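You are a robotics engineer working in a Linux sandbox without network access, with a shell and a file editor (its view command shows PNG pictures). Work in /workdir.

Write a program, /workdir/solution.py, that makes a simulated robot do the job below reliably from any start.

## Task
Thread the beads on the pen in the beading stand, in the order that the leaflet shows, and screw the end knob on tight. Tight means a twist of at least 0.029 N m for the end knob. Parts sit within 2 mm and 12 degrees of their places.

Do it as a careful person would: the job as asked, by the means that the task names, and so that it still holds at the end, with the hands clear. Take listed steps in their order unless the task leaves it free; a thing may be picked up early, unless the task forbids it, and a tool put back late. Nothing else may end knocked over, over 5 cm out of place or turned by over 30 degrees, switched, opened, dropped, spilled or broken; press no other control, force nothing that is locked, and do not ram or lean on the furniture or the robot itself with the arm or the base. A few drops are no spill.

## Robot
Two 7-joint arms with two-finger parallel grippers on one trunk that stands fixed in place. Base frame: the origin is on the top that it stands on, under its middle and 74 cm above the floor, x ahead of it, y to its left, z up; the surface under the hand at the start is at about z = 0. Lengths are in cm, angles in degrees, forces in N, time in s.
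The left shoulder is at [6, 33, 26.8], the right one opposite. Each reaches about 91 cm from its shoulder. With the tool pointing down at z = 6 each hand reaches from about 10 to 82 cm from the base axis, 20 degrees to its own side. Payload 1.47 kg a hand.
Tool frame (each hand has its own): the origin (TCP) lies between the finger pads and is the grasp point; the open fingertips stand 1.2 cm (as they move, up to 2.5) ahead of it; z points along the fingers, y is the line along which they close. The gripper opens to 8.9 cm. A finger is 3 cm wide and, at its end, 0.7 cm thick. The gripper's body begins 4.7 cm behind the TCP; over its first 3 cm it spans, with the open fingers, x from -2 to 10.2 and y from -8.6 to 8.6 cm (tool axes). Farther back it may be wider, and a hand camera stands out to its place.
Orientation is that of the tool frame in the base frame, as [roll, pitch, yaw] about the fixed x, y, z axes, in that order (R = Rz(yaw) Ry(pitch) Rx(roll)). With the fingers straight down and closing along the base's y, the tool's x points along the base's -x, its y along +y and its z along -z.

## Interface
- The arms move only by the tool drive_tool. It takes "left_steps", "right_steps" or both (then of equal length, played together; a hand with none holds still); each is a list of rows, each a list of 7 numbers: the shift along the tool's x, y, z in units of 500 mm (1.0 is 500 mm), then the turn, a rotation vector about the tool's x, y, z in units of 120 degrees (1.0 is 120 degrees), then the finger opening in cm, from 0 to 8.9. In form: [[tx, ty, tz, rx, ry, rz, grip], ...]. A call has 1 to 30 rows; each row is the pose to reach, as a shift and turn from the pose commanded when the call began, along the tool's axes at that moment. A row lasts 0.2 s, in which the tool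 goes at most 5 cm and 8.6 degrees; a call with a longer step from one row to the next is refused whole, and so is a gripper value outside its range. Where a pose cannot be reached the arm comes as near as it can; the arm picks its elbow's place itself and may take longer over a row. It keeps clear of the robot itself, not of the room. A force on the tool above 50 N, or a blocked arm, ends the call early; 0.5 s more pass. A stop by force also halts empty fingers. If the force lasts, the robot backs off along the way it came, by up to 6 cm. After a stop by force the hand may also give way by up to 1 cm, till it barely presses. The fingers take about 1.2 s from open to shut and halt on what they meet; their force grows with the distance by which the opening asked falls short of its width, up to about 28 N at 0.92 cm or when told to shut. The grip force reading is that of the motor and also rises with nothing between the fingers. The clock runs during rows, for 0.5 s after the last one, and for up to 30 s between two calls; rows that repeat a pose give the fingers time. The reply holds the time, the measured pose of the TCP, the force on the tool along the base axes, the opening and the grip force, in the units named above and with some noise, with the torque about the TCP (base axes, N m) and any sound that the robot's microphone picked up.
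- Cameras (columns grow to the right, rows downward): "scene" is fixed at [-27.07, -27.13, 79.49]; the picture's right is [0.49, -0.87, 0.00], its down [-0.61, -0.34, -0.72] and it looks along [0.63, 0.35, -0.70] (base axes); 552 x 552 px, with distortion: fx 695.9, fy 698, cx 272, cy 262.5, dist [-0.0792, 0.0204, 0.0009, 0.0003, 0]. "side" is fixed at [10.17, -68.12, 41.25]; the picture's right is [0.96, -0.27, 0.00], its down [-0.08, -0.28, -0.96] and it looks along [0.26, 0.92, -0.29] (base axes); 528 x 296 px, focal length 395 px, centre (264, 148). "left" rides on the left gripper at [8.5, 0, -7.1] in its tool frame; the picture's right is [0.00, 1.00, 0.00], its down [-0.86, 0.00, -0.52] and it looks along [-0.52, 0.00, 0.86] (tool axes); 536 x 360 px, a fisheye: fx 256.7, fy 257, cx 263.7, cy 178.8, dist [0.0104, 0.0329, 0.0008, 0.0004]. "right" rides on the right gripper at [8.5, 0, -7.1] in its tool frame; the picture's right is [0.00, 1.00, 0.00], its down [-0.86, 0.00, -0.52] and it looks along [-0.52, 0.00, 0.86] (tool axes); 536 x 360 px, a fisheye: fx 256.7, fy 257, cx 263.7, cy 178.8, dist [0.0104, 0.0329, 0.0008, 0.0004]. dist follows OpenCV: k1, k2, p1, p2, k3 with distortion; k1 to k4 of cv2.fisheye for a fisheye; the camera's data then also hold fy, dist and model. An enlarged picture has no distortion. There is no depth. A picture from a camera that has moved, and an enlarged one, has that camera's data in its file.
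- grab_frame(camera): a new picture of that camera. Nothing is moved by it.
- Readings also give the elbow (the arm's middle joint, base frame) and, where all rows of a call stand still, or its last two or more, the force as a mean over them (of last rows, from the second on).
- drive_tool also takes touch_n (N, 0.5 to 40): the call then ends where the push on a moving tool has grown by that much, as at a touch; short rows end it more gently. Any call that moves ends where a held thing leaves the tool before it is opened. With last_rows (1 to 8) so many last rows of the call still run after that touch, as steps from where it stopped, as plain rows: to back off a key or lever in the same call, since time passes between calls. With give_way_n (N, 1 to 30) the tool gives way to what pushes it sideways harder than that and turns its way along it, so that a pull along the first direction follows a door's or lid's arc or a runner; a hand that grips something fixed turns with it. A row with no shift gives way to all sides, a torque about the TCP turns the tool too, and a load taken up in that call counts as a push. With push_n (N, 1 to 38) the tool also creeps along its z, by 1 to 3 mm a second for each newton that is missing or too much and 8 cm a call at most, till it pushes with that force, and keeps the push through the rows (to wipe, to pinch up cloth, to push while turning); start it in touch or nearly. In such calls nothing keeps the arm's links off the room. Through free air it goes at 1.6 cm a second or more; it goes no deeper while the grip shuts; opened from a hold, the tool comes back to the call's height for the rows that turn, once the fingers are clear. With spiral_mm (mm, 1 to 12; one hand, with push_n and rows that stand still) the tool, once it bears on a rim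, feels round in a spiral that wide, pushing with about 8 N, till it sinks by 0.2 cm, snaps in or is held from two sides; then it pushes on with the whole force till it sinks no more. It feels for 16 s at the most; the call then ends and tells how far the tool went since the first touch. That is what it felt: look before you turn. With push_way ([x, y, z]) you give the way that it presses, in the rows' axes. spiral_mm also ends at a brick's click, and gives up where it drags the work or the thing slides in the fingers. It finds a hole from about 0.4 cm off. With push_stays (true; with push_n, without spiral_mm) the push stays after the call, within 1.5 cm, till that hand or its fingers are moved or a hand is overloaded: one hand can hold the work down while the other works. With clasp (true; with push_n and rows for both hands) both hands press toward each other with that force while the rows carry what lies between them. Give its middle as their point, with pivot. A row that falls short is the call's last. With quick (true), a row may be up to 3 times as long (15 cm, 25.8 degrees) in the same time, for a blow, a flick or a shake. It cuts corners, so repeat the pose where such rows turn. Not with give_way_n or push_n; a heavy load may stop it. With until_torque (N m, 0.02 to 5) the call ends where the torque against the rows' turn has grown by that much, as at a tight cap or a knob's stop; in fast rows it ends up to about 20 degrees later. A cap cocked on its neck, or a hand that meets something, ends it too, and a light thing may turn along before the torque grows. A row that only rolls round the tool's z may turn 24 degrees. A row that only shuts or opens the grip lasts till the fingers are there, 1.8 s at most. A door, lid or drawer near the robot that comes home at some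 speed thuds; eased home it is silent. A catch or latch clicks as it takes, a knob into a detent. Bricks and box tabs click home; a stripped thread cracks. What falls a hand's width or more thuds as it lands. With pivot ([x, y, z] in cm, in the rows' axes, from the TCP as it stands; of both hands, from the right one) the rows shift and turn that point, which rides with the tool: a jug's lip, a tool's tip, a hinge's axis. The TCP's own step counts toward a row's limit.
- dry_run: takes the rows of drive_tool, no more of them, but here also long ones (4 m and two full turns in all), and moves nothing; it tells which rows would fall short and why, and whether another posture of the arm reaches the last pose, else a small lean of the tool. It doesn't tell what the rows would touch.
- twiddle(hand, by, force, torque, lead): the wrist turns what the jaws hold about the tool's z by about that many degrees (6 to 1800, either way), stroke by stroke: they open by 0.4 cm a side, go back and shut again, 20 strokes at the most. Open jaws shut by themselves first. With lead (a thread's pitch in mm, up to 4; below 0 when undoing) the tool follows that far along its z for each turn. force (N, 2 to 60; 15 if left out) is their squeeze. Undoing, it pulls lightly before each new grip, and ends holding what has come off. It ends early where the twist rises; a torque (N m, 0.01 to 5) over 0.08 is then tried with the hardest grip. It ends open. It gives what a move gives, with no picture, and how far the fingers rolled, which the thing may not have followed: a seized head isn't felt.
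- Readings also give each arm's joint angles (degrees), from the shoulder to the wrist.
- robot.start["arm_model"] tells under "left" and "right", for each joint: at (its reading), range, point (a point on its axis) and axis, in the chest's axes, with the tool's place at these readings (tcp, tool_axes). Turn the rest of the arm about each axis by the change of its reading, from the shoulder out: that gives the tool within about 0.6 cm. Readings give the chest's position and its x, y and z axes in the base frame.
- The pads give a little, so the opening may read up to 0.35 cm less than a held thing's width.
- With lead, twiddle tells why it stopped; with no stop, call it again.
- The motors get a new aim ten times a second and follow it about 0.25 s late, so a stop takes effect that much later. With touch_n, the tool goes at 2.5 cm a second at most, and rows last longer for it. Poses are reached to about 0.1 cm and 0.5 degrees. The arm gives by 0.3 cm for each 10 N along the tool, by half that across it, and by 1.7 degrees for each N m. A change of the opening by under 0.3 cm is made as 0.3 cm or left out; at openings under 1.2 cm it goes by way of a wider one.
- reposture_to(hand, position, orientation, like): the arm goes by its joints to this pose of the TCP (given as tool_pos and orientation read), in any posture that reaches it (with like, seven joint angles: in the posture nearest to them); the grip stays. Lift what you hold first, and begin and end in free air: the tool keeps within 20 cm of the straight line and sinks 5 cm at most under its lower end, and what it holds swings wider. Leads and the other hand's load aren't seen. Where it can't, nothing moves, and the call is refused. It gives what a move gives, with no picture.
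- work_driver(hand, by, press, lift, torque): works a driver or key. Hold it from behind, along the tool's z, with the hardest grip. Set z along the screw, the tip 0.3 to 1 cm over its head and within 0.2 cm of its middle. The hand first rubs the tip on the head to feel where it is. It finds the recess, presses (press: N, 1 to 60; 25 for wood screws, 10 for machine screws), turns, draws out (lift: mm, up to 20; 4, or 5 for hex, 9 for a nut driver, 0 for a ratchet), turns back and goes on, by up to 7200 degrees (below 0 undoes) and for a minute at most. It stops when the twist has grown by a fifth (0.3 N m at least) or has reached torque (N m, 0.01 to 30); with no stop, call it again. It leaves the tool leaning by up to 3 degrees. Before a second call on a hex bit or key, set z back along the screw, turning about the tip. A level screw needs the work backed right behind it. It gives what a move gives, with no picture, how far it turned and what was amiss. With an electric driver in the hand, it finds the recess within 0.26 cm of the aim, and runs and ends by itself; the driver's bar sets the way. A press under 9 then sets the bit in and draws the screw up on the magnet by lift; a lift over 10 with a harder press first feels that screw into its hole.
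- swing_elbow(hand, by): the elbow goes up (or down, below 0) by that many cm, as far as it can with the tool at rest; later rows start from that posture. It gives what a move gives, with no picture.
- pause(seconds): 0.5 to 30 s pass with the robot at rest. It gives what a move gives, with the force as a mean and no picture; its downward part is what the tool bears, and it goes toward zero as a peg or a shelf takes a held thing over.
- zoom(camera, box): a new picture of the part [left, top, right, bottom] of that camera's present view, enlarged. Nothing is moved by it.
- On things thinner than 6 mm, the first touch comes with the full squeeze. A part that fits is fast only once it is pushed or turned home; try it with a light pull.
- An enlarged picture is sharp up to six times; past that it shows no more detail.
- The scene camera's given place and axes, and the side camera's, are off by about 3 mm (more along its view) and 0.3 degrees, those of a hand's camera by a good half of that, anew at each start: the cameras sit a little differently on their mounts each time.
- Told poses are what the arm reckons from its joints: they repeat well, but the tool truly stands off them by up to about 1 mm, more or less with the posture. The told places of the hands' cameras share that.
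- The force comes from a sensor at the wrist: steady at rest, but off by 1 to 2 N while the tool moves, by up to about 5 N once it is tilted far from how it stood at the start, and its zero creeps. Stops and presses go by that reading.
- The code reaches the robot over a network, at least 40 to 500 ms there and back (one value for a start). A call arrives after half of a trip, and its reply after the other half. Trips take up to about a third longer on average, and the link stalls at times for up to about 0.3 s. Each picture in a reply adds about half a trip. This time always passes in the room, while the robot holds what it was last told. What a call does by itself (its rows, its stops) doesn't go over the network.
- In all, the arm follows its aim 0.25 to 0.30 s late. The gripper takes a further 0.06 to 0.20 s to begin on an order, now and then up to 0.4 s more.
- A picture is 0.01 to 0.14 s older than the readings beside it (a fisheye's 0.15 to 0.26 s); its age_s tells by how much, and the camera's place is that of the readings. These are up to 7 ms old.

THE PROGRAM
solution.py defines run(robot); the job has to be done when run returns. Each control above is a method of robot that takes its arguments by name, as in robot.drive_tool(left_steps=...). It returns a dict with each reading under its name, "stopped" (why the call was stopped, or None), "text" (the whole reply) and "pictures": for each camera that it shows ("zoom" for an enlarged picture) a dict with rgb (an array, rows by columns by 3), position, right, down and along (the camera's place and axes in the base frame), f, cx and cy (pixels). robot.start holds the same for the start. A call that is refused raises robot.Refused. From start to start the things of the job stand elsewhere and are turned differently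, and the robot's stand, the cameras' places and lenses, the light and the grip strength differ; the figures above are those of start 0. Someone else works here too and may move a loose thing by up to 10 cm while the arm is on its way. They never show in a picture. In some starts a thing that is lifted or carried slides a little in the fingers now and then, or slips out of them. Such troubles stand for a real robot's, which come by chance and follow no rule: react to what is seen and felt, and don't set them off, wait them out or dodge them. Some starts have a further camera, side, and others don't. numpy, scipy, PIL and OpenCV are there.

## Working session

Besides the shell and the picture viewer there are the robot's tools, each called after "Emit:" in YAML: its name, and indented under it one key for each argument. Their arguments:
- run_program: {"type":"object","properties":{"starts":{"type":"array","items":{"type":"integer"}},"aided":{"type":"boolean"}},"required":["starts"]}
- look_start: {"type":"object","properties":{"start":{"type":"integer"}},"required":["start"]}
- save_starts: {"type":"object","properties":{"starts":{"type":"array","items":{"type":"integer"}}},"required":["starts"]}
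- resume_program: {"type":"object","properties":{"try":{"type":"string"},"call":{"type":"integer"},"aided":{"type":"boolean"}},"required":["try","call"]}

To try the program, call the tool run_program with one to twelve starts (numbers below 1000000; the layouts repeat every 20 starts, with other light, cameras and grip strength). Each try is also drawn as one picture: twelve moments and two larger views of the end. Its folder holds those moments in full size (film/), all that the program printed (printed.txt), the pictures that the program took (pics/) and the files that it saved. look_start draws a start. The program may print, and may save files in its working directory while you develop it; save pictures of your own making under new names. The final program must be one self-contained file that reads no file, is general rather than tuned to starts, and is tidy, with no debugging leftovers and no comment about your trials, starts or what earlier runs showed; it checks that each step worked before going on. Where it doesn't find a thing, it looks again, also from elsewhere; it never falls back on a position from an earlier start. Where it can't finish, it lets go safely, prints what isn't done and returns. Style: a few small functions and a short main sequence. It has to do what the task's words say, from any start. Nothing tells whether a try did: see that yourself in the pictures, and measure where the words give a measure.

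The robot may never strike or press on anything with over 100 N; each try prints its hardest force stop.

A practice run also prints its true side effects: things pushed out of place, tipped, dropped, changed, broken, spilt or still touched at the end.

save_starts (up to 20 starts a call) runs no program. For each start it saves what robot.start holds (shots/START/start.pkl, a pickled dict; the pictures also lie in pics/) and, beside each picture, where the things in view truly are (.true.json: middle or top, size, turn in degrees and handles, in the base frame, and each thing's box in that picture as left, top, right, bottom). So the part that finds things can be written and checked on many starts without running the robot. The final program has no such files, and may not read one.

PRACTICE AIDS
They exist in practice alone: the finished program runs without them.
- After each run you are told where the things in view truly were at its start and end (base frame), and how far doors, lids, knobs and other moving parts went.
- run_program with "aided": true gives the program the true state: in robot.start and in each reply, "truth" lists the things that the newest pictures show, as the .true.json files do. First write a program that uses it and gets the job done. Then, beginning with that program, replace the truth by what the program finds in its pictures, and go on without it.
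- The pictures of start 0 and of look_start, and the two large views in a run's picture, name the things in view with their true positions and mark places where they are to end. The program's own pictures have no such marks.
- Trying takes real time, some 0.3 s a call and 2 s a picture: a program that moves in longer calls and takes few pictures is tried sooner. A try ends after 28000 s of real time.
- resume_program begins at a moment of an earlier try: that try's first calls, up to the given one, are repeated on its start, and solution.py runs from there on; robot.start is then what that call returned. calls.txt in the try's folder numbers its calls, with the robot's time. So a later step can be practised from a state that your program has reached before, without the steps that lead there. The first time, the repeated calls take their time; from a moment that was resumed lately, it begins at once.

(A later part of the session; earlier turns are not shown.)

```bash
cd /workdir && cat sol.py
```

```text
"""Threads the beads on the pen in the leaflet's order and screws the end knob on tight.

Lengths are in cm and angles in degrees, in the base frame. A pose is (x, y, z, yaw, pitch): the tool points
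down at pitch 0, its yaw is the way in which the hand camera stands out, and a pitch leans it to that side.
"""
from collections import namedtuple
from itertools import islice, product

import cv2
import numpy as np
from numpy.linalg import norm
from scipy.optimize import linear_sum_assignment
from scipy.spatial.transform import Rotation

X, Y, Z = np.eye(3)

Shape = namedtuple("Shape", "width height profile turn", defaults=[Rotation.identity()])
Part = namedtuple("Part", "name shape hue saturation")
Outline = namedtuple("Outline", "name z length width radius yaws")
Sighting = namedtuple("Sighting", "score yaw place")
Hold = namedtuple("Hold", "centre pitch")  # the part's middle in the tool's frame; the pitch that sets it upright


def mirrored(*half):
    return tuple((radius, sign * z) for radius, z in half for sign in (1, -1))


# The kit. A profile lists (radius, height over the middle) of a body that is round about z.
DISC = Shape(1.46, 0.75, mirrored((0.74, 0.14), (0.73, 0.265), (0.675, 0.34)))
SPACER = Shape(1.16, 0.5, mirrored((0.585, 0.115), (0.575, 0.19), (0.545, 0.235)))
BALL = Shape(1.96, 1.78, mirrored((0.985, 0.12), (0.968, 0.38), (0.864, 0.62), (0.697, 0.8), (0.493, 0.88)))
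CAP = Shape(1.26, 1.4, ((0.606, -0.7), (0.61, 0.18), (0.59, 0.4), (0.477, 0.58), (0.14, 0.7)))
BARREL = Shape(1.1, 1.3, mirrored((0.545, 0.45), (0.47, 0.63)))
BEADS = [Part("green disc", DISC, 133, 0.5), Part("blue disc", DISC, -137, 0.5),
         Part("purple disc", DISC, -98, 0.43), Part("red disc", DISC, -2, 0.55),
         Part("pink ball", BALL, -22, 0.4)] + 4 * [Part("gold spacer", SPACER, 38, 0.5)]
KNOB, SPARE = Part("end knob", CAP, 0, 0), Part("white or black barrel", BARREL, 0, 0)
BOARD = Outline("bead board", 0.4, 13, 5, 0, range(0, 180, 3))
STAND = Outline("beading stand", 0.8, 0, 0, 4.6, range(1))
LEAFLET = Outline("leaflet", 0, 21, 0, 0, range(-126, -53, 3))
PEGS = [(along, across) for along in np.linspace(-10.5, 10.5, 6) for across in (-2.3, 2.3)]
BOARD_TOP, PEG_TOP, STAND_TOP, COLLAR_TOP, ROD_TIP = 1.0, 2.2, 1.4, 9.35, 17.0

# The robot. Fixtures are (x, y, radius); the hand is taken as balls of HAND_RADIUS about points in the tool's frame.
FINGERTIPS, TRAVEL, DEEPEST = 2.5, 24, 13.2
FIXTURES = [(2, 0, 6.2), (6, 33, 7.2), (6, -33, 7.2)]
HAND = np.array([(0, y, -8) for y in (-5, -2.5, 0, 2.5, 5)] + [(3.5, 0, -8), (7, 0, -8), (0, 0, -18), (0, 0, -28)])
HAND_RADIUS = 3.8
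VIEWS = [(12, 8, 41, 0), (8, -2, 40, -30), (7, 14, 42, 25), (18, 6, 45, 0)]
ROD_VIEWS = [(4, 0), (2.5, 1), (6, 2), (4, 3), (2, 0), (3, 4), (5, 1), (2, 2.5)]
WORK_AREA = (23, -3)
NUDGES = [(0, 0), (-0.15, 0), (0.15, 0), (0, 0.15), (0, -0.15), (-0.3, 0), (0.3, 0)]
KNOB_REACH = 1.18  # with its middle less far ahead of the TCP, the fingertips keep the knob off the rod
TIGHT = 0.036


class Unfinished(Exception):
    """A step of the job could not be done."""


def heading(yaw):
    return np.array([np.cos(np.radians(yaw)), np.sin(np.radians(yaw)), 0])


def bearing(way):
    return np.degrees(np.arctan2(way[1], way[0]))


def wrap(angle):
    return (angle + 180) % 360 - 180


def level(place, z):
    return np.array([place[0], place[1], z])


def pointing(yaw, pitch):
    return Rotation.from_euler("xyz", [180, pitch, yaw], degrees=True)


# ---------------------------------------------------------------- pictures

def project(picture, points):
    """Pixels of points in a fisheye picture or an enlarged one."""
    axes = np.array([picture["right"], picture["down"], picture["along"]])
    seen = (points - picture["position"]) @ axes.T
    if picture.get("model") == "fisheye":
        off_axis = np.hypot(seen[..., 0], seen[..., 1]) + 1e-9
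        angle = np.arctan2(off_axis, seen[..., 2])
        scale = angle * np.polyval([*picture["dist"][::-1], 1], angle ** 2) / off_axis
    else:
        scale = 1 / np.maximum(seen[..., 2], 1e-3)
    focal = picture["f"], picture.get("fy", picture["f"])
    return (seen[..., :2] * scale[..., None] * focal + (picture["cx"], picture["cy"])).astype(np.float32)


def flatten(picture, centre, half, scale, across=X, up=Y):
    """A square of a plane as seen from straight on, at scale pixels per cm, and the pixels' places."""
    steps = np.arange(-half * scale, half * scale + 1) / scale
    points = centre + steps[:, None, None] * across + steps[:, None] * up
    image = cv2.remap(picture["rgb"], project(picture, points), None, cv2.INTER_LINEAR)
    return image.astype(np.float32), points


def colour(rgb):
    """Hue and saturation as the angle and length of a complex number."""
    return rgb @ np.exp(2j * np.pi * np.arange(3) / 3) / (rgb.max(-1) + 1e-3)


def shares(picture, centre, half):
    """The typical shares of red, green and blue around centre, whatever the light and shade."""
    image = flatten(picture, centre, half, 12)[0] + 1
    return np.median(image / image.mean(2, keepdims=True), (0, 1))


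def colour_error(picture, centre, part, on_board):
    """How far the colour at centre, taken against the grey of a place on the board, is from the part's."""
    tint = colour(shares(picture, centre, 0.5) / shares(picture, level(on_board, BOARD.z), 2))
    return abs(tint - part.saturation * np.exp(1j * np.radians(part.hue)))


def hue_error(picture, centre, bead):
    return abs(wrap(np.angle(colour(shares(picture, centre, 0.45)), deg=True) - bead.hue))


def silhouette(picture, centre, shape):
    """Evenly spread points on the shape's outline as the camera sees it, and their normals there."""
    circle = np.array([heading(angle) for angle in range(0, 360, 3)])
    surface = shape.turn.apply(np.vstack([radius * circle + z * Z for radius, z in shape.profile]))
    pixels = project(picture, centre + surface)
    hull = cv2.convexHull(pixels, returnPoints=False)[:, 0]
    hull = np.r_[hull, hull[0]]
    length = np.r_[0, np.cumsum(norm(np.diff(pixels[hull], axis=0), axis=1))]
    even = np.linspace(0, length[-1], 90, endpoint=False)
    points = np.array([np.interp(even, length, axis) for axis in surface[hull].T]).T
    pixels = project(picture, centre + points)
    tangents = np.roll(pixels, 1, 0) - np.roll(pixels, -1, 0)
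    return points, tangents[:, ::-1] * (1, -1) / (norm(tangents, axis=1, keepdims=True) + 1e-6)


def gradients(picture, blur):
    """The picture's relative change of colour to the right and downward, kept in it for the next use."""
    if blur not in picture:
        image = cv2.GaussianBlur(np.float32(picture["rgb"]), (0, 0), blur)
        picture[blur] = [np.gradient(image, axis=axis) / image.mean() for axis in (1, 0)]
    return picture[blur]


def edge_scores(picture, centres, shape, blur):
    """For each centre, how well edges in the picture follow the shape's outline (1 at best)."""
    points, normals = silhouette(picture, centres.mean(0), shape)
    pixels = project(picture, centres[:, None] + points)
    gx, gy = (cv2.remap(gradient, pixels, None, cv2.INTER_LINEAR) for gradient in gradients(picture, blur))
    nx, ny = normals.T[:, :, None].astype(np.float32)
    across, along = norm(gx * nx + gy * ny, axis=2), norm(gx * ny - gy * nx, axis=2)
    return ((across - along) / (across + along + 0.025)).mean(1)


def fit_shape(pictures, shape, guess, reach):
    """The score and the place of the shape's best fit within reach (x, y, z) of a guess."""
    centre = guess
    for step, blur in ((0.065, 2.5), (0.02, 1.5), (0.008, 1.2)):
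        axes = [np.arange(-int(r / step), int(r / step) + 1) * step for r in reach]
        centres = centre + np.stack(np.meshgrid(*axes), -1).reshape(-1, 3)
        scores = np.mean([edge_scores(picture, centres, shape, blur) for picture in pictures], 0)
        centre, reach = centres[scores.argmax()], np.minimum(reach, 3 * step)
    return scores.max(), centre


def beyond(outline, yaw, x, y):
    """How far outside an outline, turned to that yaw, points lie that are given from its middle."""
    cos, sin, _ = heading(yaw)
    box = np.maximum(abs(x * cos + y * sin) - outline.length, abs(y * cos - x * sin) - outline.width)
    return np.hypot(x, y) - outline.radius if outline.radius else box


def match_outline(picture, outline, centre=WORK_AREA, half=45, scale=3):
    """Where the outline best parts a grey thing from the green table around it."""
    image, points = flatten(picture, level(centre, outline.z), half, scale)
    seen = image.any(2) & (points[..., 0] > 3)
    green = cv2.GaussianBlur(np.log(image + 8) @ np.float32([-0.5, 1, -0.5]), (0, 0), 0.7)
    green -= np.percentile(green[seen], 70)
    table = np.float32(np.interp(green, [-0.36, -0.24, -0.08, -0.03], [0, -0.5, -0.5, 0.5]) * seen)
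    size = int((outline.length + outline.radius + 2) * scale)
    steps = np.arange(-size, size + 1) / scale
    sightings = []
    for yaw in outline.yaws:
        outside = beyond(outline, yaw, steps[:, None], steps)
        kernel = np.clip(outside * scale, -1, 1) * (abs(outside) * scale < 4)
        kernel /= np.where(kernel > 0, kernel[kernel > 0].sum(), -kernel[kernel < 0].sum())
        scores = cv2.filter2D(table, -1, np.float32(kernel), borderType=cv2.BORDER_CONSTANT)
        best = np.unravel_index(scores.argmax(), scores.shape)
        sightings.append(Sighting(scores[best], yaw, points[best]))
    return max(sightings, key=lambda sighting: sighting.score)


def leaflet_axes(yaw):
    """The ways across and up the leaflet's face, which leans back by 30 degrees."""
    return np.array([heading(yaw), 0.5 * heading(yaw + 90) + 0.866 * Z])


def match_leaflet(picture, board):
    """Where, behind the board, the leaflet's foot and sides best part bright paper from green table."""
    bright_and_grey = np.log(np.float32(picture["rgb"]) + 8) @ np.float32([[1.7, 17], [0, -34], [1.7, 17]])
    cues = cv2.GaussianBlur(bright_and_grey, (0, 0), 1)
    places = level(board.place, 0) + np.mgrid[5:38, -20:45, 0:1].reshape(3, -1).T
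    rims = [[(u, margin) for u in range(-20, 21, 2)]
            + [(side * (LEAFLET.length - margin), v) for side in (-1, 1) for v in range(2, 12)]
            for margin in (0.9, -0.9)]
    sightings = []
    for yaw in LEAFLET.yaws:
        inside, outside = (cv2.remap(cues, project(picture, places[:, None] + rim @ leaflet_axes(yaw)), None,
                                     cv2.INTER_LINEAR, borderValue=(np.nan, np.nan)) for rim in rims)
        scores = np.nan_to_num(np.clip((inside - outside).min(2), 0, 1)).mean(1)
        sightings.append(Sighting(scores.max(), yaw, places[scores.argmax()]))
    return max(sightings, key=lambda sighting: sighting.score)


def icon_colours(picture, leaflet, scale=6):
    """Colours of the part icons in the leaflet's steps 2 to 10, which stand in rows of five."""
    across, up = leaflet_axes(leaflet.yaw)
    image, _ = flatten(picture, leaflet.place + 22 * up, 30, scale, across, up)
    image = cv2.GaussianBlur(image, (0, 0), 0.25 * scale)
    paper = cv2.morphologyEx(image, cv2.MORPH_CLOSE, np.ones((4 * scale + 1,) * 2))
    colours = colour(image / (paper + 1))
    strength = np.float32(abs(colours) * (image / (paper + 1)).max(2))
    steps = np.arange(1, len(BEADS) + 1)
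    grid = np.int32(scale * (30 + np.c_[7.97 * (steps % 5) - 12.8, 4.5 - 8.85 * (steps // 5)]))
    shifts = np.mgrid[-4 * scale:4 * scale, -2 * scale:2 * scale].reshape(2, -1).T
    nearby = cv2.dilate(strength, np.ones((scale + 1,) * 2))
    grid += max(shifts, key=lambda shift: np.log(nearby[tuple((grid + shift).T)] + 0.02).sum())
    cells = [np.s_[u - scale:u + scale, v - scale:v + scale] for u, v in grid]
    return np.array([colours[cell].flat[strength[cell].argmax()] for cell in cells])


# ---------------------------------------------------------------- the arm

class Arm:
    def __init__(self, robot, hand):
        self.robot, self.hand, self.reading = robot, hand, robot.start
        self.side = 1 if hand == "left" else -1
        self.shoulder = np.array([6, 33 * self.side, 0])
        self.yaw, self.pitch, self.grip = 180, 0, 8.9
        self.camera_error, self.last_grasp = np.zeros(3), None
        self.mount = self.frame(), self.place, self.turn

    def read(self, name):
        return np.array(self.reading[f"{self.hand}_{name}"])

    @property
    def place(self):
        return self.read("tool_pos")

    @property
    def turn(self):
        return Rotation.from_euler("xyz", self.read("orientation"), degrees=True)

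    @property
    def pose(self):
        x, y, z = self.turn.apply(np.eye(3))
        return np.r_[self.place, self.yaw + wrap(bearing(y) + 90 - self.yaw), bearing([-z[2], -x[2]])]

    def rows(self, poses):
        back = self.turn.inv()
        return [[*back.apply(pose[:3] - self.place) / 50,
                 *(back * pointing(*pose[3:])).as_rotvec(degrees=True) / 120, self.grip] for pose in poses]

    def steps(self, rows):
        return {f"{self.hand}_steps": np.array(rows, float).tolist()}

    def drive(self, rows, **guard):
        self.reading = self.robot.drive_tool(**self.steps(rows), **guard)

    @staticmethod
    def line(start, goal, shift, turn):
        count = int(max(norm((goal - start)[:3]) / shift, norm((goal - start)[3:]) / turn)) + 1
        return list(np.linspace(start, goal, count + 1)[1:])

    def reaches(self, *goals):
        """Whether the tool can go through these poses."""
        poses = [self.pose]
        for goal in goals:
            poses += self.line(poses[-1], np.array(goal), 30, 60)
        return "every row is in reach" in self.robot.dry_run(**self.steps(self.rows(poses[1:])))["text"]

    def lowest(self, place):
        """How low the tool gets over a place before the elbow is fully folded."""
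        out = norm((place - self.shoulder)[:2]) - 7.6
        return 2.1 + np.sqrt(max(16 ** 2 - out ** 2, 0))

    def move(self, place, yaw=None, pitch=None, step=4, **guard):
        """Goes straight to a pose and tells whether the tool got there."""
        goal = np.r_[place, self.yaw if yaw is None else yaw, self.pitch if pitch is None else pitch]
        for _ in range(4):
            poses = self.line(self.pose, goal, step, 6)
            self.drive(self.rows((poses + [goal])[:29]), **guard)
            self.yaw, self.pitch = poses[:29][-1][3:]
            if len(poses) <= 29 or self.reading["stopped"]:
                break
        return norm(self.place - place) < 0.3 and norm((self.pose - goal)[3:]) < 3

    def rise(self, z=TRAVEL):
        for _ in range(3):
            if self.place[2] > z - 0.3 or self.move(level(self.place, z)):
                return
        raise Unfinished("the hand could not be raised")

    def roll(self, angle, sink=0):
        """Turns the tool clockwise about its z, and returns the torque about the vertical once it rests."""
        turns = np.linspace(0, angle, int(abs(angle) / 16) + 2)[1:]
        self.drive([[0, 0, sink / 50, 0, 0, turn / 120, self.grip] for turn in [*turns, angle]])
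< truncated lines 312-541 >
    return max(top * (beyond(outline, scene[outline].yaw, *(place - scene[outline].place)[:2]) < 0.25)
               for outline, top in ((BOARD, BOARD_TOP), (STAND, STAND_TOP)))


def fit_lie(pictures, shape, guess, floor, reach):
    """The score, the middle, and the tilt and bearing of the axis of the shape's best fit as it rests on a floor."""
    fits = []
    for tilt, towards in [(0, 0), *product((70, 90) if shape is BALL else (90,), range(0, 360, 10))]:
        middle = level(guess, floor + (shape.width if tilt else shape.height) / 2)
        turned = shape._replace(turn=Rotation.from_euler("yz", [tilt, towards], degrees=True))
        score, centre = fit_shape(pictures, turned, middle, (reach, reach, 0.2))
        fits.append((score - tilt / 3000, level(centre, middle[2]), tilt, towards))
    return max(fits, key=lambda fit: fit[0])


def inspect_stray(arm, part, guess, scene):
    """The exact middle of a fallen part and the tilt and bearing of its axis, or None if it is not there."""
    if not hover(arm, level(guess, 5), scene):
        return None
    pictures = look_twice(arm, guess, level(guess, ROD_TIP + 3.5), 6)
    arm.rise()
    _, rough = fit_shape(pictures, part.shape, level(guess, 1), (1, 1, 1))
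    score, centre, tilt, towards = fit_lie(pictures, part.shape, rough, ground(rough, scene), 0.4)
    higher, _ = fit_shape(pictures, part.shape, level(guess, PEG_TOP + 0.6), (1.3, 1.3, 0.3))
    if score < max(0.29, higher) or min(norm((centre - peg)[:2]) for peg in peg_places(scene[BOARD])) < 0.7:
        return None
    if part is not KNOB and min(hue_error(picture, centre, part) for picture in pictures) > 20:
        return None
    return centre, tilt, towards


# ---------------------------------------------------------------- picking up

def grasp(arm, place):
    """Goes down to a place and shuts the fingers; tells whether it got there."""
    arrived = arm.move(place + 3 * Z, touch_n=8) and arm.move(place, step=0.5, touch_n=3)
    if arrived:
        arm.set_grip(0)
        arm.last_grasp = arm.pose
    return arrived


def lift(arm, centre, pitch):
    """Lifts the grasped part, whose middle is at centre, and returns how it lies in the hand."""
    hold = Hold(arm.turn.inv().apply(centre - arm.place), pitch)
    arm.move(arm.place + 2 * Z, step=0.5)
    arm.rise()
    return hold


def let_go(arm):
    """Sets whatever is in the shut fingers back where it was taken, and lifts the open hand clear."""
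    if arm.grip == 0:
        arm.move(level(arm.place, TRAVEL))
        arm.move(level(arm.last_grasp, TRAVEL), *arm.last_grasp[3:])
        arm.move(arm.last_grasp[:3], touch_n=3)
    arm.set_grip(np.clip(arm.read("opening") + 1, 2.3, 8.9))
    arm.move(level(arm.place, max(arm.place[2], TRAVEL)))


def take_from_peg(arm, part, guess, scene):
    """Picks the part off its peg and returns the hold, or None."""
    height = PEG_TOP + FINGERTIPS - (0.2 if part is KNOB else 0.7)
    arm.set_grip(part.shape.width + 1.4)
    if hover(arm, level(guess, height), scene) and (centre := inspect(arm, part, guess)) is not None:
        arm.move(level(centre, DEEPEST))
        if grasp(arm, level(centre, height)) and arm.holds(part.shape):
            return lift(arm, centre, 0)
        arm.set_grip(part.shape.width + 1.4)
    arm.rise()
    return None


def finger_room(pose, part, scene):
    """The least room, up to 0.5 cm, between the open fingertips at this pose and the things on the table."""
    side = part.shape.width / 2 + 0.8
    tips = pose[:3] + pointing(*pose[3:]).apply(list(product(np.linspace(-1.5, 1.5, 7), (-side, side), [FINGERTIPS])))
    posts = [(*scene[STAND].place[:2], 1.8)] + [(*peg[:2], 0.8) for peg in peg_places(scene[BOARD])]
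    gaps = [beyond(outline, scene[outline].yaw, *(tips - scene[outline].place).T[:2])
            for outline in (BOARD, STAND) if tips[:, 2].min() < 0.7]
    return min(np.min([*gaps, post_gap(tips, posts), leaflet_gap(tips, scene) + 0.5]) - 0.4, 0.5)


def stray_grasps(arm, part, centre, tilt, towards, scene):
    """Poses for a grasp of a fallen part, the best first, each with the pitch that would set the part upright.

    That pitch is None for a grasp that only serves to move the part out of a tight spot.
    """
    outward, turns, grasps = bearing(centre - arm.shoulder), range(-150, 151, 15), []
    ways = [(turn, 0, 0, 0) for turn in turns if not tilt]
    for sign in (1, -1):
        if tilt and next(poses_at(arm, level(scene[STAND].place, ROD_TIP), scene, sign * tilt), None) is not None:
            ways.append((wrap(towards + 90 + 90 * sign - outward), 0.7 * sign, 0, sign * tilt))
    ways += product(turns, (0, 0.8, -0.8, 1.2, -1.2), (0, 12, 24), [None])
    for turn, x, pitch, upright in ways:
        depth = centre[2] - ground(centre, scene) - 0.04 - (1.5 - x) * np.radians(pitch)
        pose = np.r_[centre - pointing(outward + turn, pitch).apply([x, 0, FINGERTIPS - depth]), outward + turn, pitch]
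        if depth > 0.1 and clearance(pose, scene) > 0:
            cost = (upright is None) + abs(x) / 3 + pitch / 30 + abs(turn) / 500 - 2 * finger_room(pose, part, scene)
            grasps.append((cost, pose, upright))
    return [(pose, upright) for _, pose, upright in sorted(grasps, key=lambda entry: entry[0])]


def put_aside(arm, scene, height):
    """Lets the held part go, turned another way, at the roomiest place beside the board, and returns that."""
    _, yaw, middle = scene[BOARD]
    places = np.array([level(middle, height) + u * heading(yaw) + v * heading(yaw + 90)
                       for u, v in product(range(-9, 10, 3), (-9, 9))])
    posts = FIXTURES + [(*scene[STAND].place[:2], 2), (*arm.shoulder[:2], 12)]
    place = places[np.minimum(post_gap(places, posts), leaflet_gap(places, scene)).argmax()]
    arm.rise()
    if hover(arm, place, scene, arm.last_grasp[4], arm.last_grasp[3]):
        arm.last_grasp = np.r_[place, arm.yaw, arm.pitch]
    let_go(arm)
    return arm.last_grasp[:3] + pointing(*arm.last_grasp[3:]).apply(2 * Z)


def take_stray(arm, part, guess, scene, tries=4):
    """Picks up a part that has fallen on the table, the board or the stand's foot; returns the hold, or None."""
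    arm.set_grip(part.shape.width + 0.9)
    if not (found := inspect_stray(arm, part, guess, scene)):
        return None
    within_reach = (way for way in stray_grasps(arm, part, *found, scene)[:40] if reachable(arm, way[0], scene))
    for pose, upright in islice(within_reach, 8):
        if arm.move(level(pose, TRAVEL), *pose[3:]) and grasp(arm, pose[:3]):
            if upright is not None and arm.holds(part.shape):
                return lift(arm, found[0], upright)
            if min(part.shape[:2]) - 0.3 < arm.read("opening") < norm(part.shape[:2]):
                guess = put_aside(arm, scene, pose[2] - ground(found[0], scene) + 0.1)
            arm.set_grip(part.shape.width + 0.9)
            arm.rise()
            return take_stray(arm, part, guess, scene, tries - 1) if tries > 1 else None
        arm.rise()
    return None


def pick(arm, part, scene):
    """Finds the part, where it was put aside, on the pegs or around them; picks it up and returns the hold."""
    if part in scene and (hold := take_stray(arm, part, scene.pop(part), scene)):
        return hold
    searches = (likely_places, take_from_peg), (stray_places, take_stray)
    for attempt, (places, take) in product(range(len(VIEWS)), searches):
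        survey(arm, scene, attempt)
        for guess in places(arm, part, scene):
            if hold := take(arm, part, guess, scene):
                return hold
    raise Unfinished(f"the {part.name} could not be picked up")


# ---------------------------------------------------------------- the job

def seen_in_hand(arm, part, hold):
    """The middle of the held part in the tool's frame; it may have slid since it was grasped."""
    shape = part.shape._replace(turn=arm.turn * pointing(0, hold.pitch).inv())
    expected = arm.place + arm.turn.apply(hold.centre)
    picture = arm.zoom(expected, 40)
    _, centre = fit_shape([picture], shape, expected, (0.7, 0.7, 0))
    slide = (centre - expected) @ heading(arm.yaw)
    if abs(slide) < 0.25:
        centre -= 0.75 * slide * heading(arm.yaw)
    else:
        _, centre = fit_shape([picture], shape, expected, (0.7, 0.7, 0.7))
    return arm.turn.inv().apply(centre - arm.place)


def pen_follows(arm, tip):
    """Lifts the hand a little and tells whether the threaded beads came along; if so, it sets them down again."""
    beads, start = tip - 2.5 * Z, arm.place
    before = arm.zoom(beads, 45)
    arm.move(start + 0.8 * Z, step=0.3)
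    after, rise = arm.zoom(beads, 45), arm.place - start
    first, stayed, followed = (colour(flatten(picture, centre, 1, 12, heading(arm.yaw + 90), Z)[0][8:17] + 20)
                               for picture, centre in ((before, beads), (after, beads), (after, beads + rise)))
    if came_along := norm(followed - first) < 0.65 * norm(stayed - first):
        arm.move(start, step=0.3, touch_n=2)
    return came_along


def lower_on_rod(arm, part, centre, tip, top):
    """Lowers the part, whose middle is given in the tool's frame, on the rod's tip.

    Tells whether it went on; one that has slipped out of the fingers on the way down may have done so too.
    The knob has to catch on the thread, unless it has slid so far in that the fingertips meet the beads first.
    """
    contact = tip + part.shape.height / 2 * Z - arm.turn.apply(centre)
    floor = contact[2] if arm.pitch else max(top + FINGERTIPS + 0.1, DEEPEST, arm.lowest(tip))
    arm.move(contact + 0.7 * Z, touch_n=4)
    arm.move(level(contact, min(floor, contact[2] - 0.8)), step=0.3, touch_n=2)
    depth, on_beads = contact[2] - arm.place[2], not arm.pitch and arm.place[2] < floor
    if part is KNOB:
        return arm.is_empty() or (on_beads and depth > 0.25) or pen_follows(arm, tip)
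    return arm.is_empty() or depth > 0.6


def set_on_rod(arm, part, hold, top, scene):
    """Sets the held part on the rod, over the stack that ends at top, and returns the rod's tip.

    Returns None, with the fingers emptied beside the board, if the part has slid too far or would not go on.
    """
    for nudge in NUDGES:
        tip, yaw = find_tip(arm, top, scene), arm.yaw
        if arm.is_empty():
            break
        centre = seen_in_hand(arm, part, hold)
        too_deep = part is KNOB and not hold.pitch and centre[2] < KNOB_REACH
        if too_deep or (hold.pitch and not hover(arm, tip, scene, hold.pitch)):
            break
        went_on = lower_on_rod(arm, part, centre, tip + pointing(arm.yaw, 0).apply([*nudge, 0]), top)
        if went_on:
            arm.set_grip(part.shape.width + 1.2)
        arm.rise()
        arm.move(level(tip, TRAVEL), yaw, 0)
        if went_on:
            return tip
    scene[part] = put_aside(arm, scene, FINGERTIPS + 0.15)
    return None


def seen_on_rod(arm, bead, middle):
    """Whether the bead lies on the rod with its middle there, as seen from above or from either side."""
    for side in (0, 3, -3):
        arm.move(level(middle, ROD_TIP + 4) + side * heading(arm.yaw + 90))
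        picture = arm.zoom(middle, 45)
        score, centre = fit_shape([picture], bead.shape, middle, (0.4, 0.4, 0.15))
        if score - hue_error(picture, centre, bead) / 300 > 0.38:
            return True
    return False


def thread(arm, bead, top, scene):
    """Threads a bead on the stack whose top is at that height."""
    for _ in range(3):
        tip = set_on_rod(arm, bead, pick(arm, bead, scene), top, scene)
        if tip is not None and seen_on_rod(arm, bead, level(tip, top + bead.shape.height / 2)):
            return
    raise Unfinished(f"the {bead.name} is not on the rod")


def free_yaws(arm, place, scene):
    """The highest and the lowest yaw to which the hand can turn at this place."""
    ends = []
    for step in (15, -15):
        yaw = arm.yaw
        while (abs(yaw - arm.yaw) < 90 and clearance(np.r_[place, yaw + step, 0], scene) > 0
               and arm.reaches([*place, yaw + step + np.sign(step) * 8, 0])):
            yaw += step
        ends.append(yaw)
    return ends


def screw_down(arm, tip, scene):
    """Turns the knob on the rod, stroke by stroke, till the twist is high in two steps running.

    A light press keeps the pen and its stand from turning along. Returns False if the knob is not there.
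    """
    place, press = level(tip, ROD_TIP + 2.1), 0.15
    if not arm.move(place, touch_n=4):
        raise Unfinished("the hand does not get around the end knob")
    high, low = free_yaws(arm, place, scene)
    arm.move(place, high)
    twists = [0]
    for _ in range(int(3200 / max(high - low, 15))):
        slack = arm.roll(arm.yaw - high, -press)
        arm.set_grip(0)
        gripped, idle = not arm.is_empty(), np.mean([slack, arm.roll(0, press)])
        while gripped and arm.yaw > low + 1 and min(twists[-2:]) < TIGHT:
            twists.append(arm.roll(min(arm.yaw - low, 30 if twists[-1] < TIGHT / 2 else 15)) - idle)
        arm.set_grip(2.4)
        if not gripped or min(twists[-2:]) >= TIGHT:
            return gripped
    raise Unfinished("the end knob does not get tight")


def fasten(arm, top, scene):
    """Screws the end knob on tight over the stack whose top is at that height."""
    for _ in range(3):
        tip = set_on_rod(arm, KNOB, pick(arm, KNOB, scene), top, scene)
        if tip is not None and screw_down(arm, tip, scene):
            return
    raise Unfinished("the end knob is not on the rod")


def assemble(arm, undone, scene):
    """Puts the parts on the pen one after the other, and strikes each off the list once it is there."""
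    top = COLLAR_TOP + sum(part.shape.height for part in BEADS + [KNOB]) - sum(part.shape.height for part in undone)
    arm.set_grip(3.2)
    calibrate(arm, top, scene)
    while undone[0] is not KNOB:
        thread(arm, undone[0], top, scene)
        top += undone.pop(0).shape.height
    fasten(arm, top, scene)


def change_arms(arms, scene):
    let_go(arms[0])
    arms[0].park()
    arms.reverse()
    survey(arms[0], scene)


def run(robot):
    arms, scene, undone = [Arm(robot, "left"), Arm(robot, "right")], {}, BEADS + [KNOB]
    try:
        arms[1].park()
        arms[0].rise(42)
        undone = read_leaflet(arms[0], scene) + [KNOB]
        if needs_right_arm(*arms, scene):
            change_arms(arms, scene)
        try:
            assemble(arms[0], undone, scene)
        except Unfinished as reason:
            print(f"The other hand takes over: {reason}.")
            change_arms(arms, scene)
            assemble(arms[0], undone, scene)
        print("The beads are threaded and the end knob is tight.")
    except (Unfinished, robot.Refused) as reason:
        print(f"Stopped: {reason}. Not done: {', '.join(part.name for part in undone)}.")
    let_go(arms[0])
    arms[0].move(level(arms[0].place, 32))
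```

```bash
cd /workdir && sed -n 308,545p sol.py
```

```text
    def roll(self, angle, sink=0):
        """Turns the tool clockwise about its z, and returns the torque about the vertical once it rests."""
        turns = np.linspace(0, angle, int(abs(angle) / 16) + 2)[1:]
        self.drive([[0, 0, sink / 50, 0, 0, turn / 120, self.grip] for turn in [*turns, angle]])
        self.yaw -= angle
        return self.read("wrist_torque")[2]

    def reposture(self, place, yaw, pitch, like):
        """Goes to a pose in the posture nearest to those joint angles, and tells whether it could."""
        try:
            self.reading = self.robot.reposture_to(hand=self.hand, position=np.float64(place).tolist(),
                                                   orientation=[180, pitch, float(yaw)], like=like)
        except self.robot.Refused:
            return False
        self.yaw, self.pitch = yaw, pitch
        return True

    def park(self):
        self.rise(42)
        if not self.reposture([25, 58 * self.side, 44], 0, 0, [30, -50, -40, 104, -32, 114, -13]):
            raise Unfinished(f"the {self.hand} arm could not be parked")

    def overlook(self, place, yaw, pitch=0):
        """Goes to a pose high up, in a posture that leaves the wrist room to turn."""
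        self.rise()
        self.move(place, pitch=0)
        swing = float(-self.side * bearing(place - self.shoulder))
        return self.reposture(place, yaw, pitch, [swing, -30, 0, 110, 0, 90, float(swing + self.side * yaw)])

        self.grip = opening
        self.drive([[0, 0, 0, 0, 0, 0, opening]])

    def holds(self, shape):
        return abs(self.read("opening") / shape.width - 1) < 0.1

    def is_empty(self):
        return self.read("opening") < 0.4

    def corrected(self, picture):
        return {**picture, "position": picture["position"] - self.turn.apply(self.camera_error)}

    def frame(self):
        return self.corrected(self.robot.grab_frame(camera=self.hand)["pictures"][self.hand])

    def zoom(self, point, half):
        """An enlarged picture that reaches half pixels of the hand's camera to each side of a point."""
        picture, place, turn = self.mount
        pixel = project(picture, place + (turn * self.turn.inv()).apply(point - self.place))
        u, v = np.clip(pixel, half, np.array(picture["rgb"].shape[1::-1]) - half - 1).astype(int).tolist()
        reply = self.robot.zoom(camera=self.hand, box=[u - half, v - half, u + half, v + half])
        return self.corrected(reply["pictures"]["zoom"])


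# ---------------------------------------------------------------- finding things

def survey(arm, scene, attempt=0):
    """Finds the board, the stand and the leaflet anew; each attempt begins at another viewpoint."""
    found = {}
    for *offset, yaw in np.roll(VIEWS, -attempt, 0):
        arm.overlook(level(scene[BOARD].place if BOARD in scene else WORK_AREA, 0) + offset, yaw)
        picture = arm.frame()
        for outline in {BOARD, STAND} - set(found):
            if (sighting := match_outline(picture, outline)).score > 0.6:
                found[outline] = sighting
        if BOARD in found and (sighting := match_leaflet(picture, found[BOARD])).score > 0.4:
            found[LEAFLET] = sighting
        scene.update(found)
        if len(found) == 3:
            return
    for outline in {BOARD, STAND, LEAFLET} - set(scene):
        raise Unfinished(f"the {outline.name} was not found")


def read_leaflet(arm, scene):
    """The beads in the order of the leaflet's steps."""
    for attempt in range(len(VIEWS)):
        survey(arm, scene, attempt)
        facing = scene[LEAFLET].yaw - 90
        middle = scene[LEAFLET].place + 22 * leaflet_axes(scene[LEAFLET].yaw)[1]
        views = {yaw: level(middle + 24 * heading(yaw), 41) for yaw in range(facing - 45, facing + 46, 15)}
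        yaw = sorted(views, key=lambda yaw: abs(norm((views[yaw] - arm.shoulder)[:2]) - 35)
                     + abs(yaw - facing) / 3)[attempt]
        if arm.overlook(views[yaw], yaw, 30):
            icons = icon_colours(arm.zoom(middle, 165), scene[LEAFLET])
            errors = abs(wrap(np.angle(icons, deg=True)[:, None] - [bead.hue for bead in BEADS]))
            steps, beads = linear_sum_assignment(errors ** 2)
            if errors[steps, beads].max() < 25 and abs(icons).min() > 0.12:
                return [BEADS[bead] for bead in beads]
    raise Unfinished("the leaflet could not be read")


def peg_places(board):
    return [board.place + u * heading(board.yaw) + v * heading(board.yaw + 90) for u, v in PEGS]


def on_peg(peg, part):
    return level(peg, PEG_TOP + part.shape.height / 2)


def needs_right_arm(left, right, scene):
    """Whether the pen stands too near to the left arm while the right one gets down to every peg."""
    return left.lowest(scene[STAND].place) > DEEPEST and max(map(right.lowest, peg_places(scene[BOARD]))) < 3.8


def leaflet_gap(points, scene):
    """How far in front of the leaflet's face the points lie, on the level."""
    return (scene[LEAFLET].place - points) @ heading(scene[LEAFLET].yaw + 90) + 0.577 * points[:, 2]


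def post_gap(points, posts):
    """How far the points lie from the nearest of some upright posts, each given as (x, y, radius)."""
    return np.min([norm(points[:, :2] - (x, y), axis=1) - radius for x, y, radius in posts], 0)


def hand_points(pose):
    return pose[:3] + pointing(*pose[3:]).apply(HAND)


def clearance(pose, scene):
    """The least room, up to 4 cm, between the hand at this pose and the things that stand around."""
    points = hand_points(pose)
    posts = FIXTURES + ([(*scene[STAND].place[:2], 1.4)] if pose[2] < DEEPEST else [])
    return min(np.min([post_gap(points, posts), leaflet_gap(points, scene) - 2.2]) - HAND_RADIUS, 4)


def reachable(arm, pose, scene):
    """Whether the hand can go over a pose, straight down to it and up again; a tilted one must pass the leaflet."""
    low = max(pose[2], arm.lowest(pose[:3]))
    if abs(pose[4]) > 30 and any(leaflet_gap(hand_points(step), scene).min() < HAND_RADIUS + 1.5
                                 for step in arm.line(np.r_[pose[:3], arm.pose[3:]], pose, 30, 15)):
        return False
    return arm.reaches(*[[*level(pose, z), *pose[3:]] for z in (TRAVEL, low, low + 2, low + 5, TRAVEL)])


def poses_at(arm, place, scene, pitch=0, shun=None):
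    """Yields the poses at a place that are within reach, those first that leave the hand the most room."""
    outward, most = bearing(place - arm.shoulder), 180 if abs(pitch) > 30 else 105
    poses = [np.r_[place, outward + turn, pitch] for turn in range(-most, most + 1, 15)
             if shun is None or abs(outward + turn - shun) > 70]
    poses.sort(key=lambda pose: abs(pose[3] - outward) / 100 - clearance(pose, scene))
    return (pose for pose in poses if reachable(arm, pose, scene))


def hover(arm, place, scene, pitch=0, shun=None):
    """Goes over a place at the best yaw that is far from the shunned one, and tells whether it could."""
    return any(arm.move(level(pose, TRAVEL), *pose[3:]) for pose in poses_at(arm, place, scene, pitch, shun))


def look_twice(arm, point, place, spread):
    """Two enlarged pictures of a point, taken with the TCP to either side of a place, where it ends."""
    pictures = []
    for side in (-spread, spread):
        arm.move(place + side * heading(arm.yaw + 90))
        pictures.append(arm.zoom(point, 45))
    arm.move(place)
    return pictures


def find_tip(arm, top, scene, shun=None):
    """Goes over the pen and finds the tip of its rod, which stands out of a stack that ends at top."""
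    length = min(ROD_TIP - top - 0.25, 1.2)
    rod = Shape(0.24, length, ((0.117, -length), (0.117, -0.1), (0.04, 0)))
    for attempt, (spread, back) in enumerate(ROD_VIEWS):
        guess = level(scene[STAND].place, ROD_TIP)
        if hover(arm, level(guess, DEEPEST), scene, shun=shun):
            pictures = look_twice(arm, guess - Z, level(guess, TRAVEL) - back * heading(arm.yaw), spread)
            _, tip = fit_shape(pictures, rod, guess, (1, 1, 0.7))
            if all(fit_shape([picture], rod, tip, (0.06, 0.06, 0))[0] > 0.38 for picture in pictures):
                return level(tip, ROD_TIP)
        survey(arm, scene, attempt)
    raise Unfinished("the pen's rod was not found")


def calibrate(arm, top, scene):
    """Learns how far the hand's camera sits beside its told place, by sighting the rod's tip at two yaws."""
    for _ in range(3):
        first, first_turn = find_tip(arm, top, scene), arm.turn.as_matrix()
        second, second_turn = find_tip(arm, top, scene, arm.yaw), arm.turn.as_matrix()
        error = np.linalg.solve((first_turn - second_turn)[:2, :2], (first - second)[:2])
        if norm(error) < 0.8:
            arm.camera_error[:2] += error
            return
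    raise Unfinished("the pen does not stand still")


def likeness(picture, part, guess, reach, on_board):
    """How much the thing near a guess looks like the upright part, by shape and colour, and its place."""
    score, centre = fit_shape([picture], part.shape, guess, (reach, reach, 0))
    return score - 2 * max(colour_error(picture, centre, part, on_board), 0.13), centre


def likely_places(arm, part, scene):
    """The places on the board that look most like the part; of those that look alike, the nearest to the pen first."""
    _, yaw, place = scene[BOARD]
    picture = arm.zoom(place, 90)
    scene[BOARD] = match_outline(picture, BOARD._replace(yaws=np.arange(yaw - 3, yaw + 3.1, 0.5)), place, 17, 8)
    fits = [likeness(picture, part, on_peg(peg, part), 0.25, peg) for peg in peg_places(scene[BOARD])]
    alike = max(score for score, _ in fits) - 0.15
    fits.sort(key=lambda fit: (-min(fit[0], alike), norm(fit[1] - scene[STAND].place)))
    return [centre for _, centre in fits[:4]]


def inspect(arm, part, guess):
    """The exact place of the part, or None if something else lies there.

    As the part's height is known, this also tells how far the hand's camera sits under its told place.
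    """
    pictures = look_twice(arm, guess, level(guess, DEEPEST), 4)
    likenesses = {kind: np.mean([likeness(picture, kind, on_peg(guess, kind), 0.6, guess)[0] for picture in pictures])
                  for kind in {*BEADS, KNOB, SPARE}}
    score, centre = fit_shape(pictures, part.shape, guess, (0.7, 0.7, 0.7))
    if likenesses[part] < max(likenesses.values()) - 0.08 or score < 0.26:
        return None
    arm.camera_error[2] += guess[2] - centre[2]
    return level(centre, guess[2])


def stray_places(arm, part, scene):
    """The small spots around the board and the stand, other than the pegs, that look most like the part."""
    middle = level(scene[BOARD].place + scene[STAND].place, 2) / 2
    picture = arm.zoom(middle, 130)
    image, points = flatten(picture, middle, 32, 8)
    contrast = norm(np.log(image + 8) - np.log(cv2.medianBlur(np.uint8(image), 31) + 8.0), axis=2)
    blobs = cv2.GaussianBlur(contrast, (0, 0), 3) - cv2.GaussianBlur(contrast, (0, 0), 8)
    spots = points[(blobs == cv2.dilate(blobs, np.ones((9, 9)))) & (blobs > 0.05) & (points[..., 0] > 4)]
    pegs = [(*(peg + (peg - picture["position"]) / 25)[:2], 0.8) for peg in peg_places(scene[BOARD])]
    fits = [likeness(picture, part, spot, 0.3, scene[BOARD].place)
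            for spot in spots[(post_gap(spots, FIXTURES + pegs) > 0) & (leaflet_gap(spots, scene) > 0.5)]]
    return [centre for _, centre in sorted(fits, key=lambda fit: -fit[0])[:4]]


def ground(place, scene):
    """The height of what is under a place: the board, the stand's foot or the table."""
    return max(top * (beyond(outline, scene[outline].yaw, *(place - scene[outline].place)[:2]) < 0.25)
               for outline, top in ((BOARD, BOARD_TOP), (STAND, STAND_TOP)))
```

View /workdir/runs/050_start643/film.png

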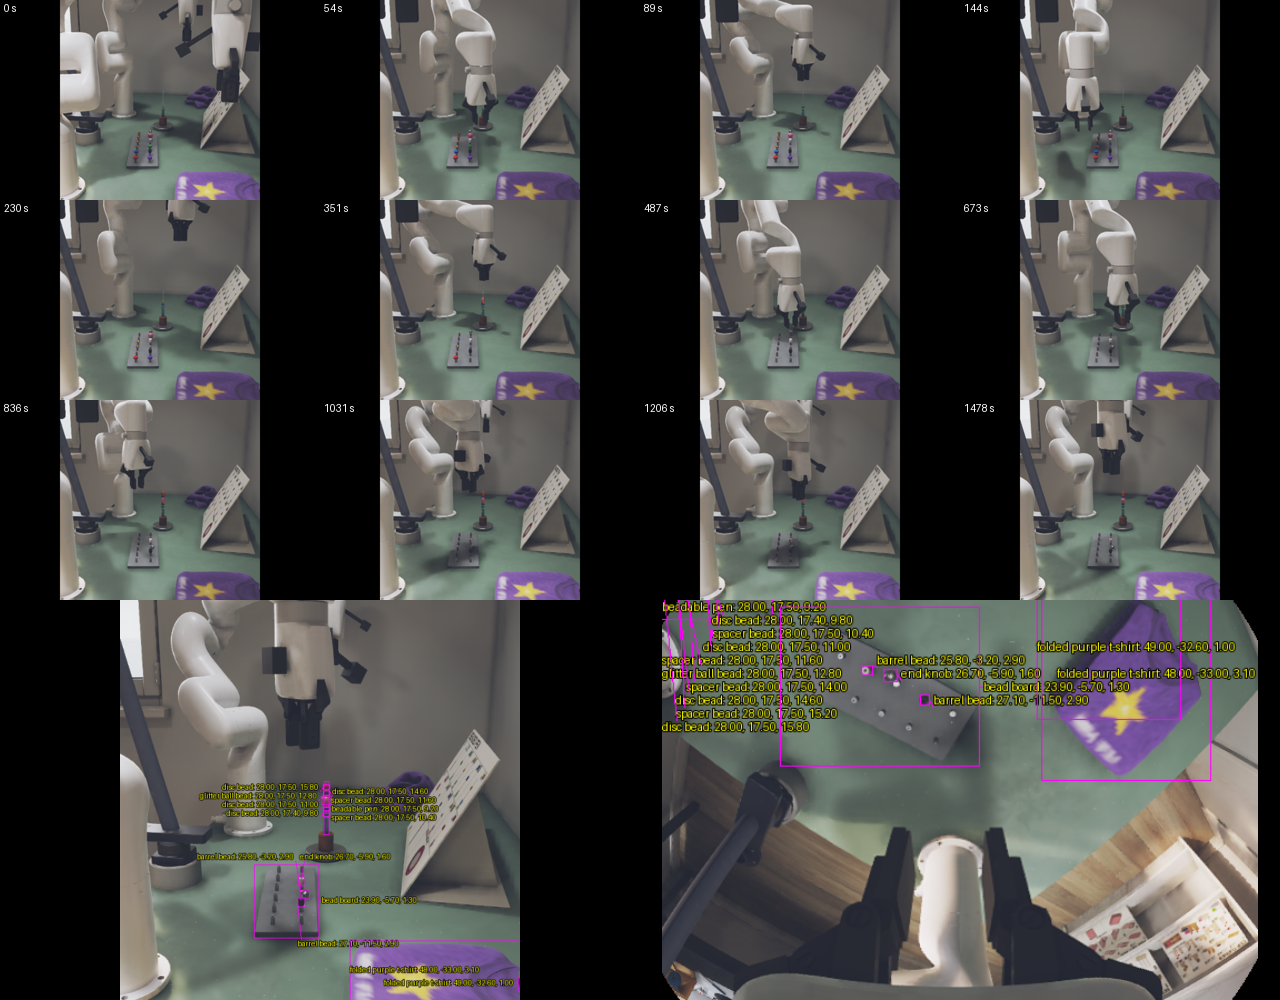

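```bash
cd /workdir && wc -l runs/050_start643/calls.txt && head -20 runs/050_start643/calls.txt && cat dev.py shim.py ev.py
```

```text
1062 runs/050_start643/calls.txt
1 0.1 s grab_frame
2 0.3 s grab_frame
3 2.0 s drive_tool
4 6.4 s reposture_to
5 7.5 s drive_tool
6 8.8 s drive_tool
7 13.0 s reposture_to
8 13.2 s grab_frame
9 15.5 s drive_tool
10 19.5 s reposture_to
11 19.6 s zoom
12 21.4 s drive_tool
13 21.5 s dry_run
14 27.5 s drive_tool
15 28.6 s drive_tool
16 28.7 s zoom
17 30.2 s drive_tool
18 30.3 s zoom
19 31.6 s drive_tool
20 32.4 s dry_run
"""Dev harness: runs sol.py with logging and picture saving."""
import sys,os,pickle,time,traceback,inspect,importlib
sys.path.insert(0,'/workdir')
import numpy as np, cv2
np.set_printoptions(suppress=True,precision=2,linewidth=250)
def instrument(S,robot):
    f=open('log.txt','w'); os.makedirs('z',exist_ok=True); st=dict(n=0,calls=0,truth=None,t0=time.time(),known={})
    def log(*a): print(*a,file=f,flush=True)
    def fmt(x):
        if isinstance(x,S['Part']): return x.name
        if isinstance(x,S['Outline']): return x.name
        if isinstance(x,S['Shape']): return ([k for k,v in S.items() if v is x and k.isupper()]+['ROD'])[0]
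        if isinstance(x,(float,np.floating)): return f'{x:.3f}'
        if isinstance(x,np.ndarray): return str(x) if x.size<13 else '..'
        if isinstance(x,dict) or isinstance(x,S['Arm']): return ''
        if isinstance(x,(list,tuple)): return '('+' '.join(fmt(y) for y in x)+')'
        return str(x)
    class Proxy:
        Refused=robot.Refused; start=robot.start
        def __getattr__(s,name):
            def call(**kw):
                try: r=getattr(robot,name)(**kw)
                except robot.Refused as e: log('REFUSED',name,e); raise
                st['calls']+=1
                if r.get('truth'): st['truth']=r['truth']
                if name=='dry_run':
                    if 'every row' not in r['text']: log('      dry',r['text'][:160].replace('\n',' '))
                    return r
                h=kw.get('hand') or kw.get('camera') or ('left' if 'left_steps' in kw else 'right' if 'right_steps' in kw else st.get('h','left')); st['h']=h
                if name in('drive_tool','reposture_to','pause'):
                    extra=[(k,v) for k,v in r.items() if not k.startswith(('left','right','chest')) and k not in('text','pictures','truth','time','stopped') and not k.startswith(('head','stopped'))]
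                    log(f"    #{st['calls']} {name[:5]} {h[0]} t{r['time']}",r[h+'_tool_pos'],r[h+'_orientation'],'F',r[h+'_force'],'Tz',r[h+'_wrist_torque'][2],'op',r[h+'_opening'],'j',np.round(r[h+'_joint angles']).astype(int),('STOP '+r['stopped']) if r['stopped'] else '',('SOUND '+str(extra)) if extra else '')
                return r
            return call
    def wrap(name):
        fn=S[name]
        def w(*a,**k):
            if name in BIG: log(f'{name}>',*[fmt(x) for x in a])
            r=fn(*a,**k); 
            if name=='fit_shape' and inspect.stack()[1].function in('likeness','stray_places','fit_lie'): return r
            if name=='likeness': return r
            log(f'  {name}',*[fmt(x) for x in a],'=',fmt(r)); return r
        S[name]=w
    BIG=('thread','fasten','calibrate','pick','set_on_rod','screw_down','read_leaflet')
    for n in BIG+('fit_shape','match_outline','match_leaflet','hover','find_tip','inspect','likely_places','free_yaws','needs_right_arm','change_arms','seen_on_rod','let_go','seen_in_hand','pen_follows','stray_places','inspect_stray','reachable','grasp','lower_on_rod','fit_lie','put_aside'):
        if n in S: wrap(n)
    ic=S['icon_colours']
    def icw(*a,**k):
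        r=ic(*a,**k); log('  icons',np.angle(r,deg=True).round(),abs(r)); return r
    S['icon_colours']=icw
    A=S['Arm']
    nm=S['norm']
    def nw(*a,**k):
        r=nm(*a,**k)
        if sys._getframe(1).f_code.co_name=='pen_follows': log('RATIO',round(float(r),3))
        return r
    S['norm']=nw
    def saver(name):
        fn=getattr(A,name)
        def w(self,*a,**k):
            c=fn(self,*a,**k); st['n']+=1; fs=[q.function for q in inspect.stack()[1:4] if q.function not in('look_twice','w')]; tag=f"z/{st['n']:03d}_{fs[0].strip('<>')}"
            pickle.dump(dict(c,args=a,p=self.place,R=self.turn.as_matrix(),truth=st['truth'],err=self.camera_error.copy(),op=self.read('opening')),open(tag+'.pkl','wb')); cv2.imwrite(tag+'.jpg',c['rgb'][:,:,::-1],[1,92]); log('    pic',tag,fmt(a)); return c
        setattr(A,name,w)
    saver('frame'); saver('zoom')
    S['print']=lambda *a:(log('PRINT',*a),print(*a))
    return Proxy(),log,st
def load_sol(path='/workdir/sol.py'):
    S={'__name__':'sol'}; src=open(path).read(); open('sol_used.py','w').write(src); exec(compile(src,path,'exec'),S); return S
def run(robot,main=None):
    S=load_sol(); p,log,st=instrument(S,robot)
    try: (main or (lambda S,p,log,st:S['run'](p)))(S,p,log,st)
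    except Exception: log('EXC',traceback.format_exc()); print('EXC',traceback.format_exc()[-400:])
    log('END calls',st['calls'],'pics',st['n'],'real',round(time.time()-st['t0']))
import sys; sys.path.insert(0,'/workdir')
import importlib, dev
importlib.reload(dev)
def run(robot): dev.run(robot)
import sys,re,glob
for f in sorted(glob.glob(sys.argv[1]+'/log.txt')):
    print('==',f); last=None
    for n,l in enumerate(open(f),1):
        l=l.strip(); o=None
        if l.startswith('DROP'): o=l
        elif l.startswith('TRUE'): m=re.search(r"'centre': (\[.*?\]).*'tilt': (\d+).*rank (.*)",l); o=f' T{m[1]} t{m[2]} r{m[3]}'
        elif l.startswith('inspect_stray') and 'None' not in l: o=' found '+l.split('=')[1]
        elif l.startswith(('lower_on_rod','seen_in_hand','seen_on_rod','put_aside','pick ')): o=' '+l.split()[0]+' '+l.split('=')[-1]
        elif l.startswith('hover') and l.endswith('False') and '17.' in l: o=' '+l
        elif l.startswith('PRINT') and 'retry' not in l: o=l
        elif 'STOP' in l: o=' STOP '+' '.join(re.search(r'\[.*?\] \[.*?\]',l)[0].split())+' '+re.search(r'F \[.*?\]',l)[0]+' '+l.split('): ')[-1][:22]
        elif 'SOUND' in l: o=' SOUND'
        if o and o!=last: print(n,re.sub(r' +',' ',o)); last=o
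```

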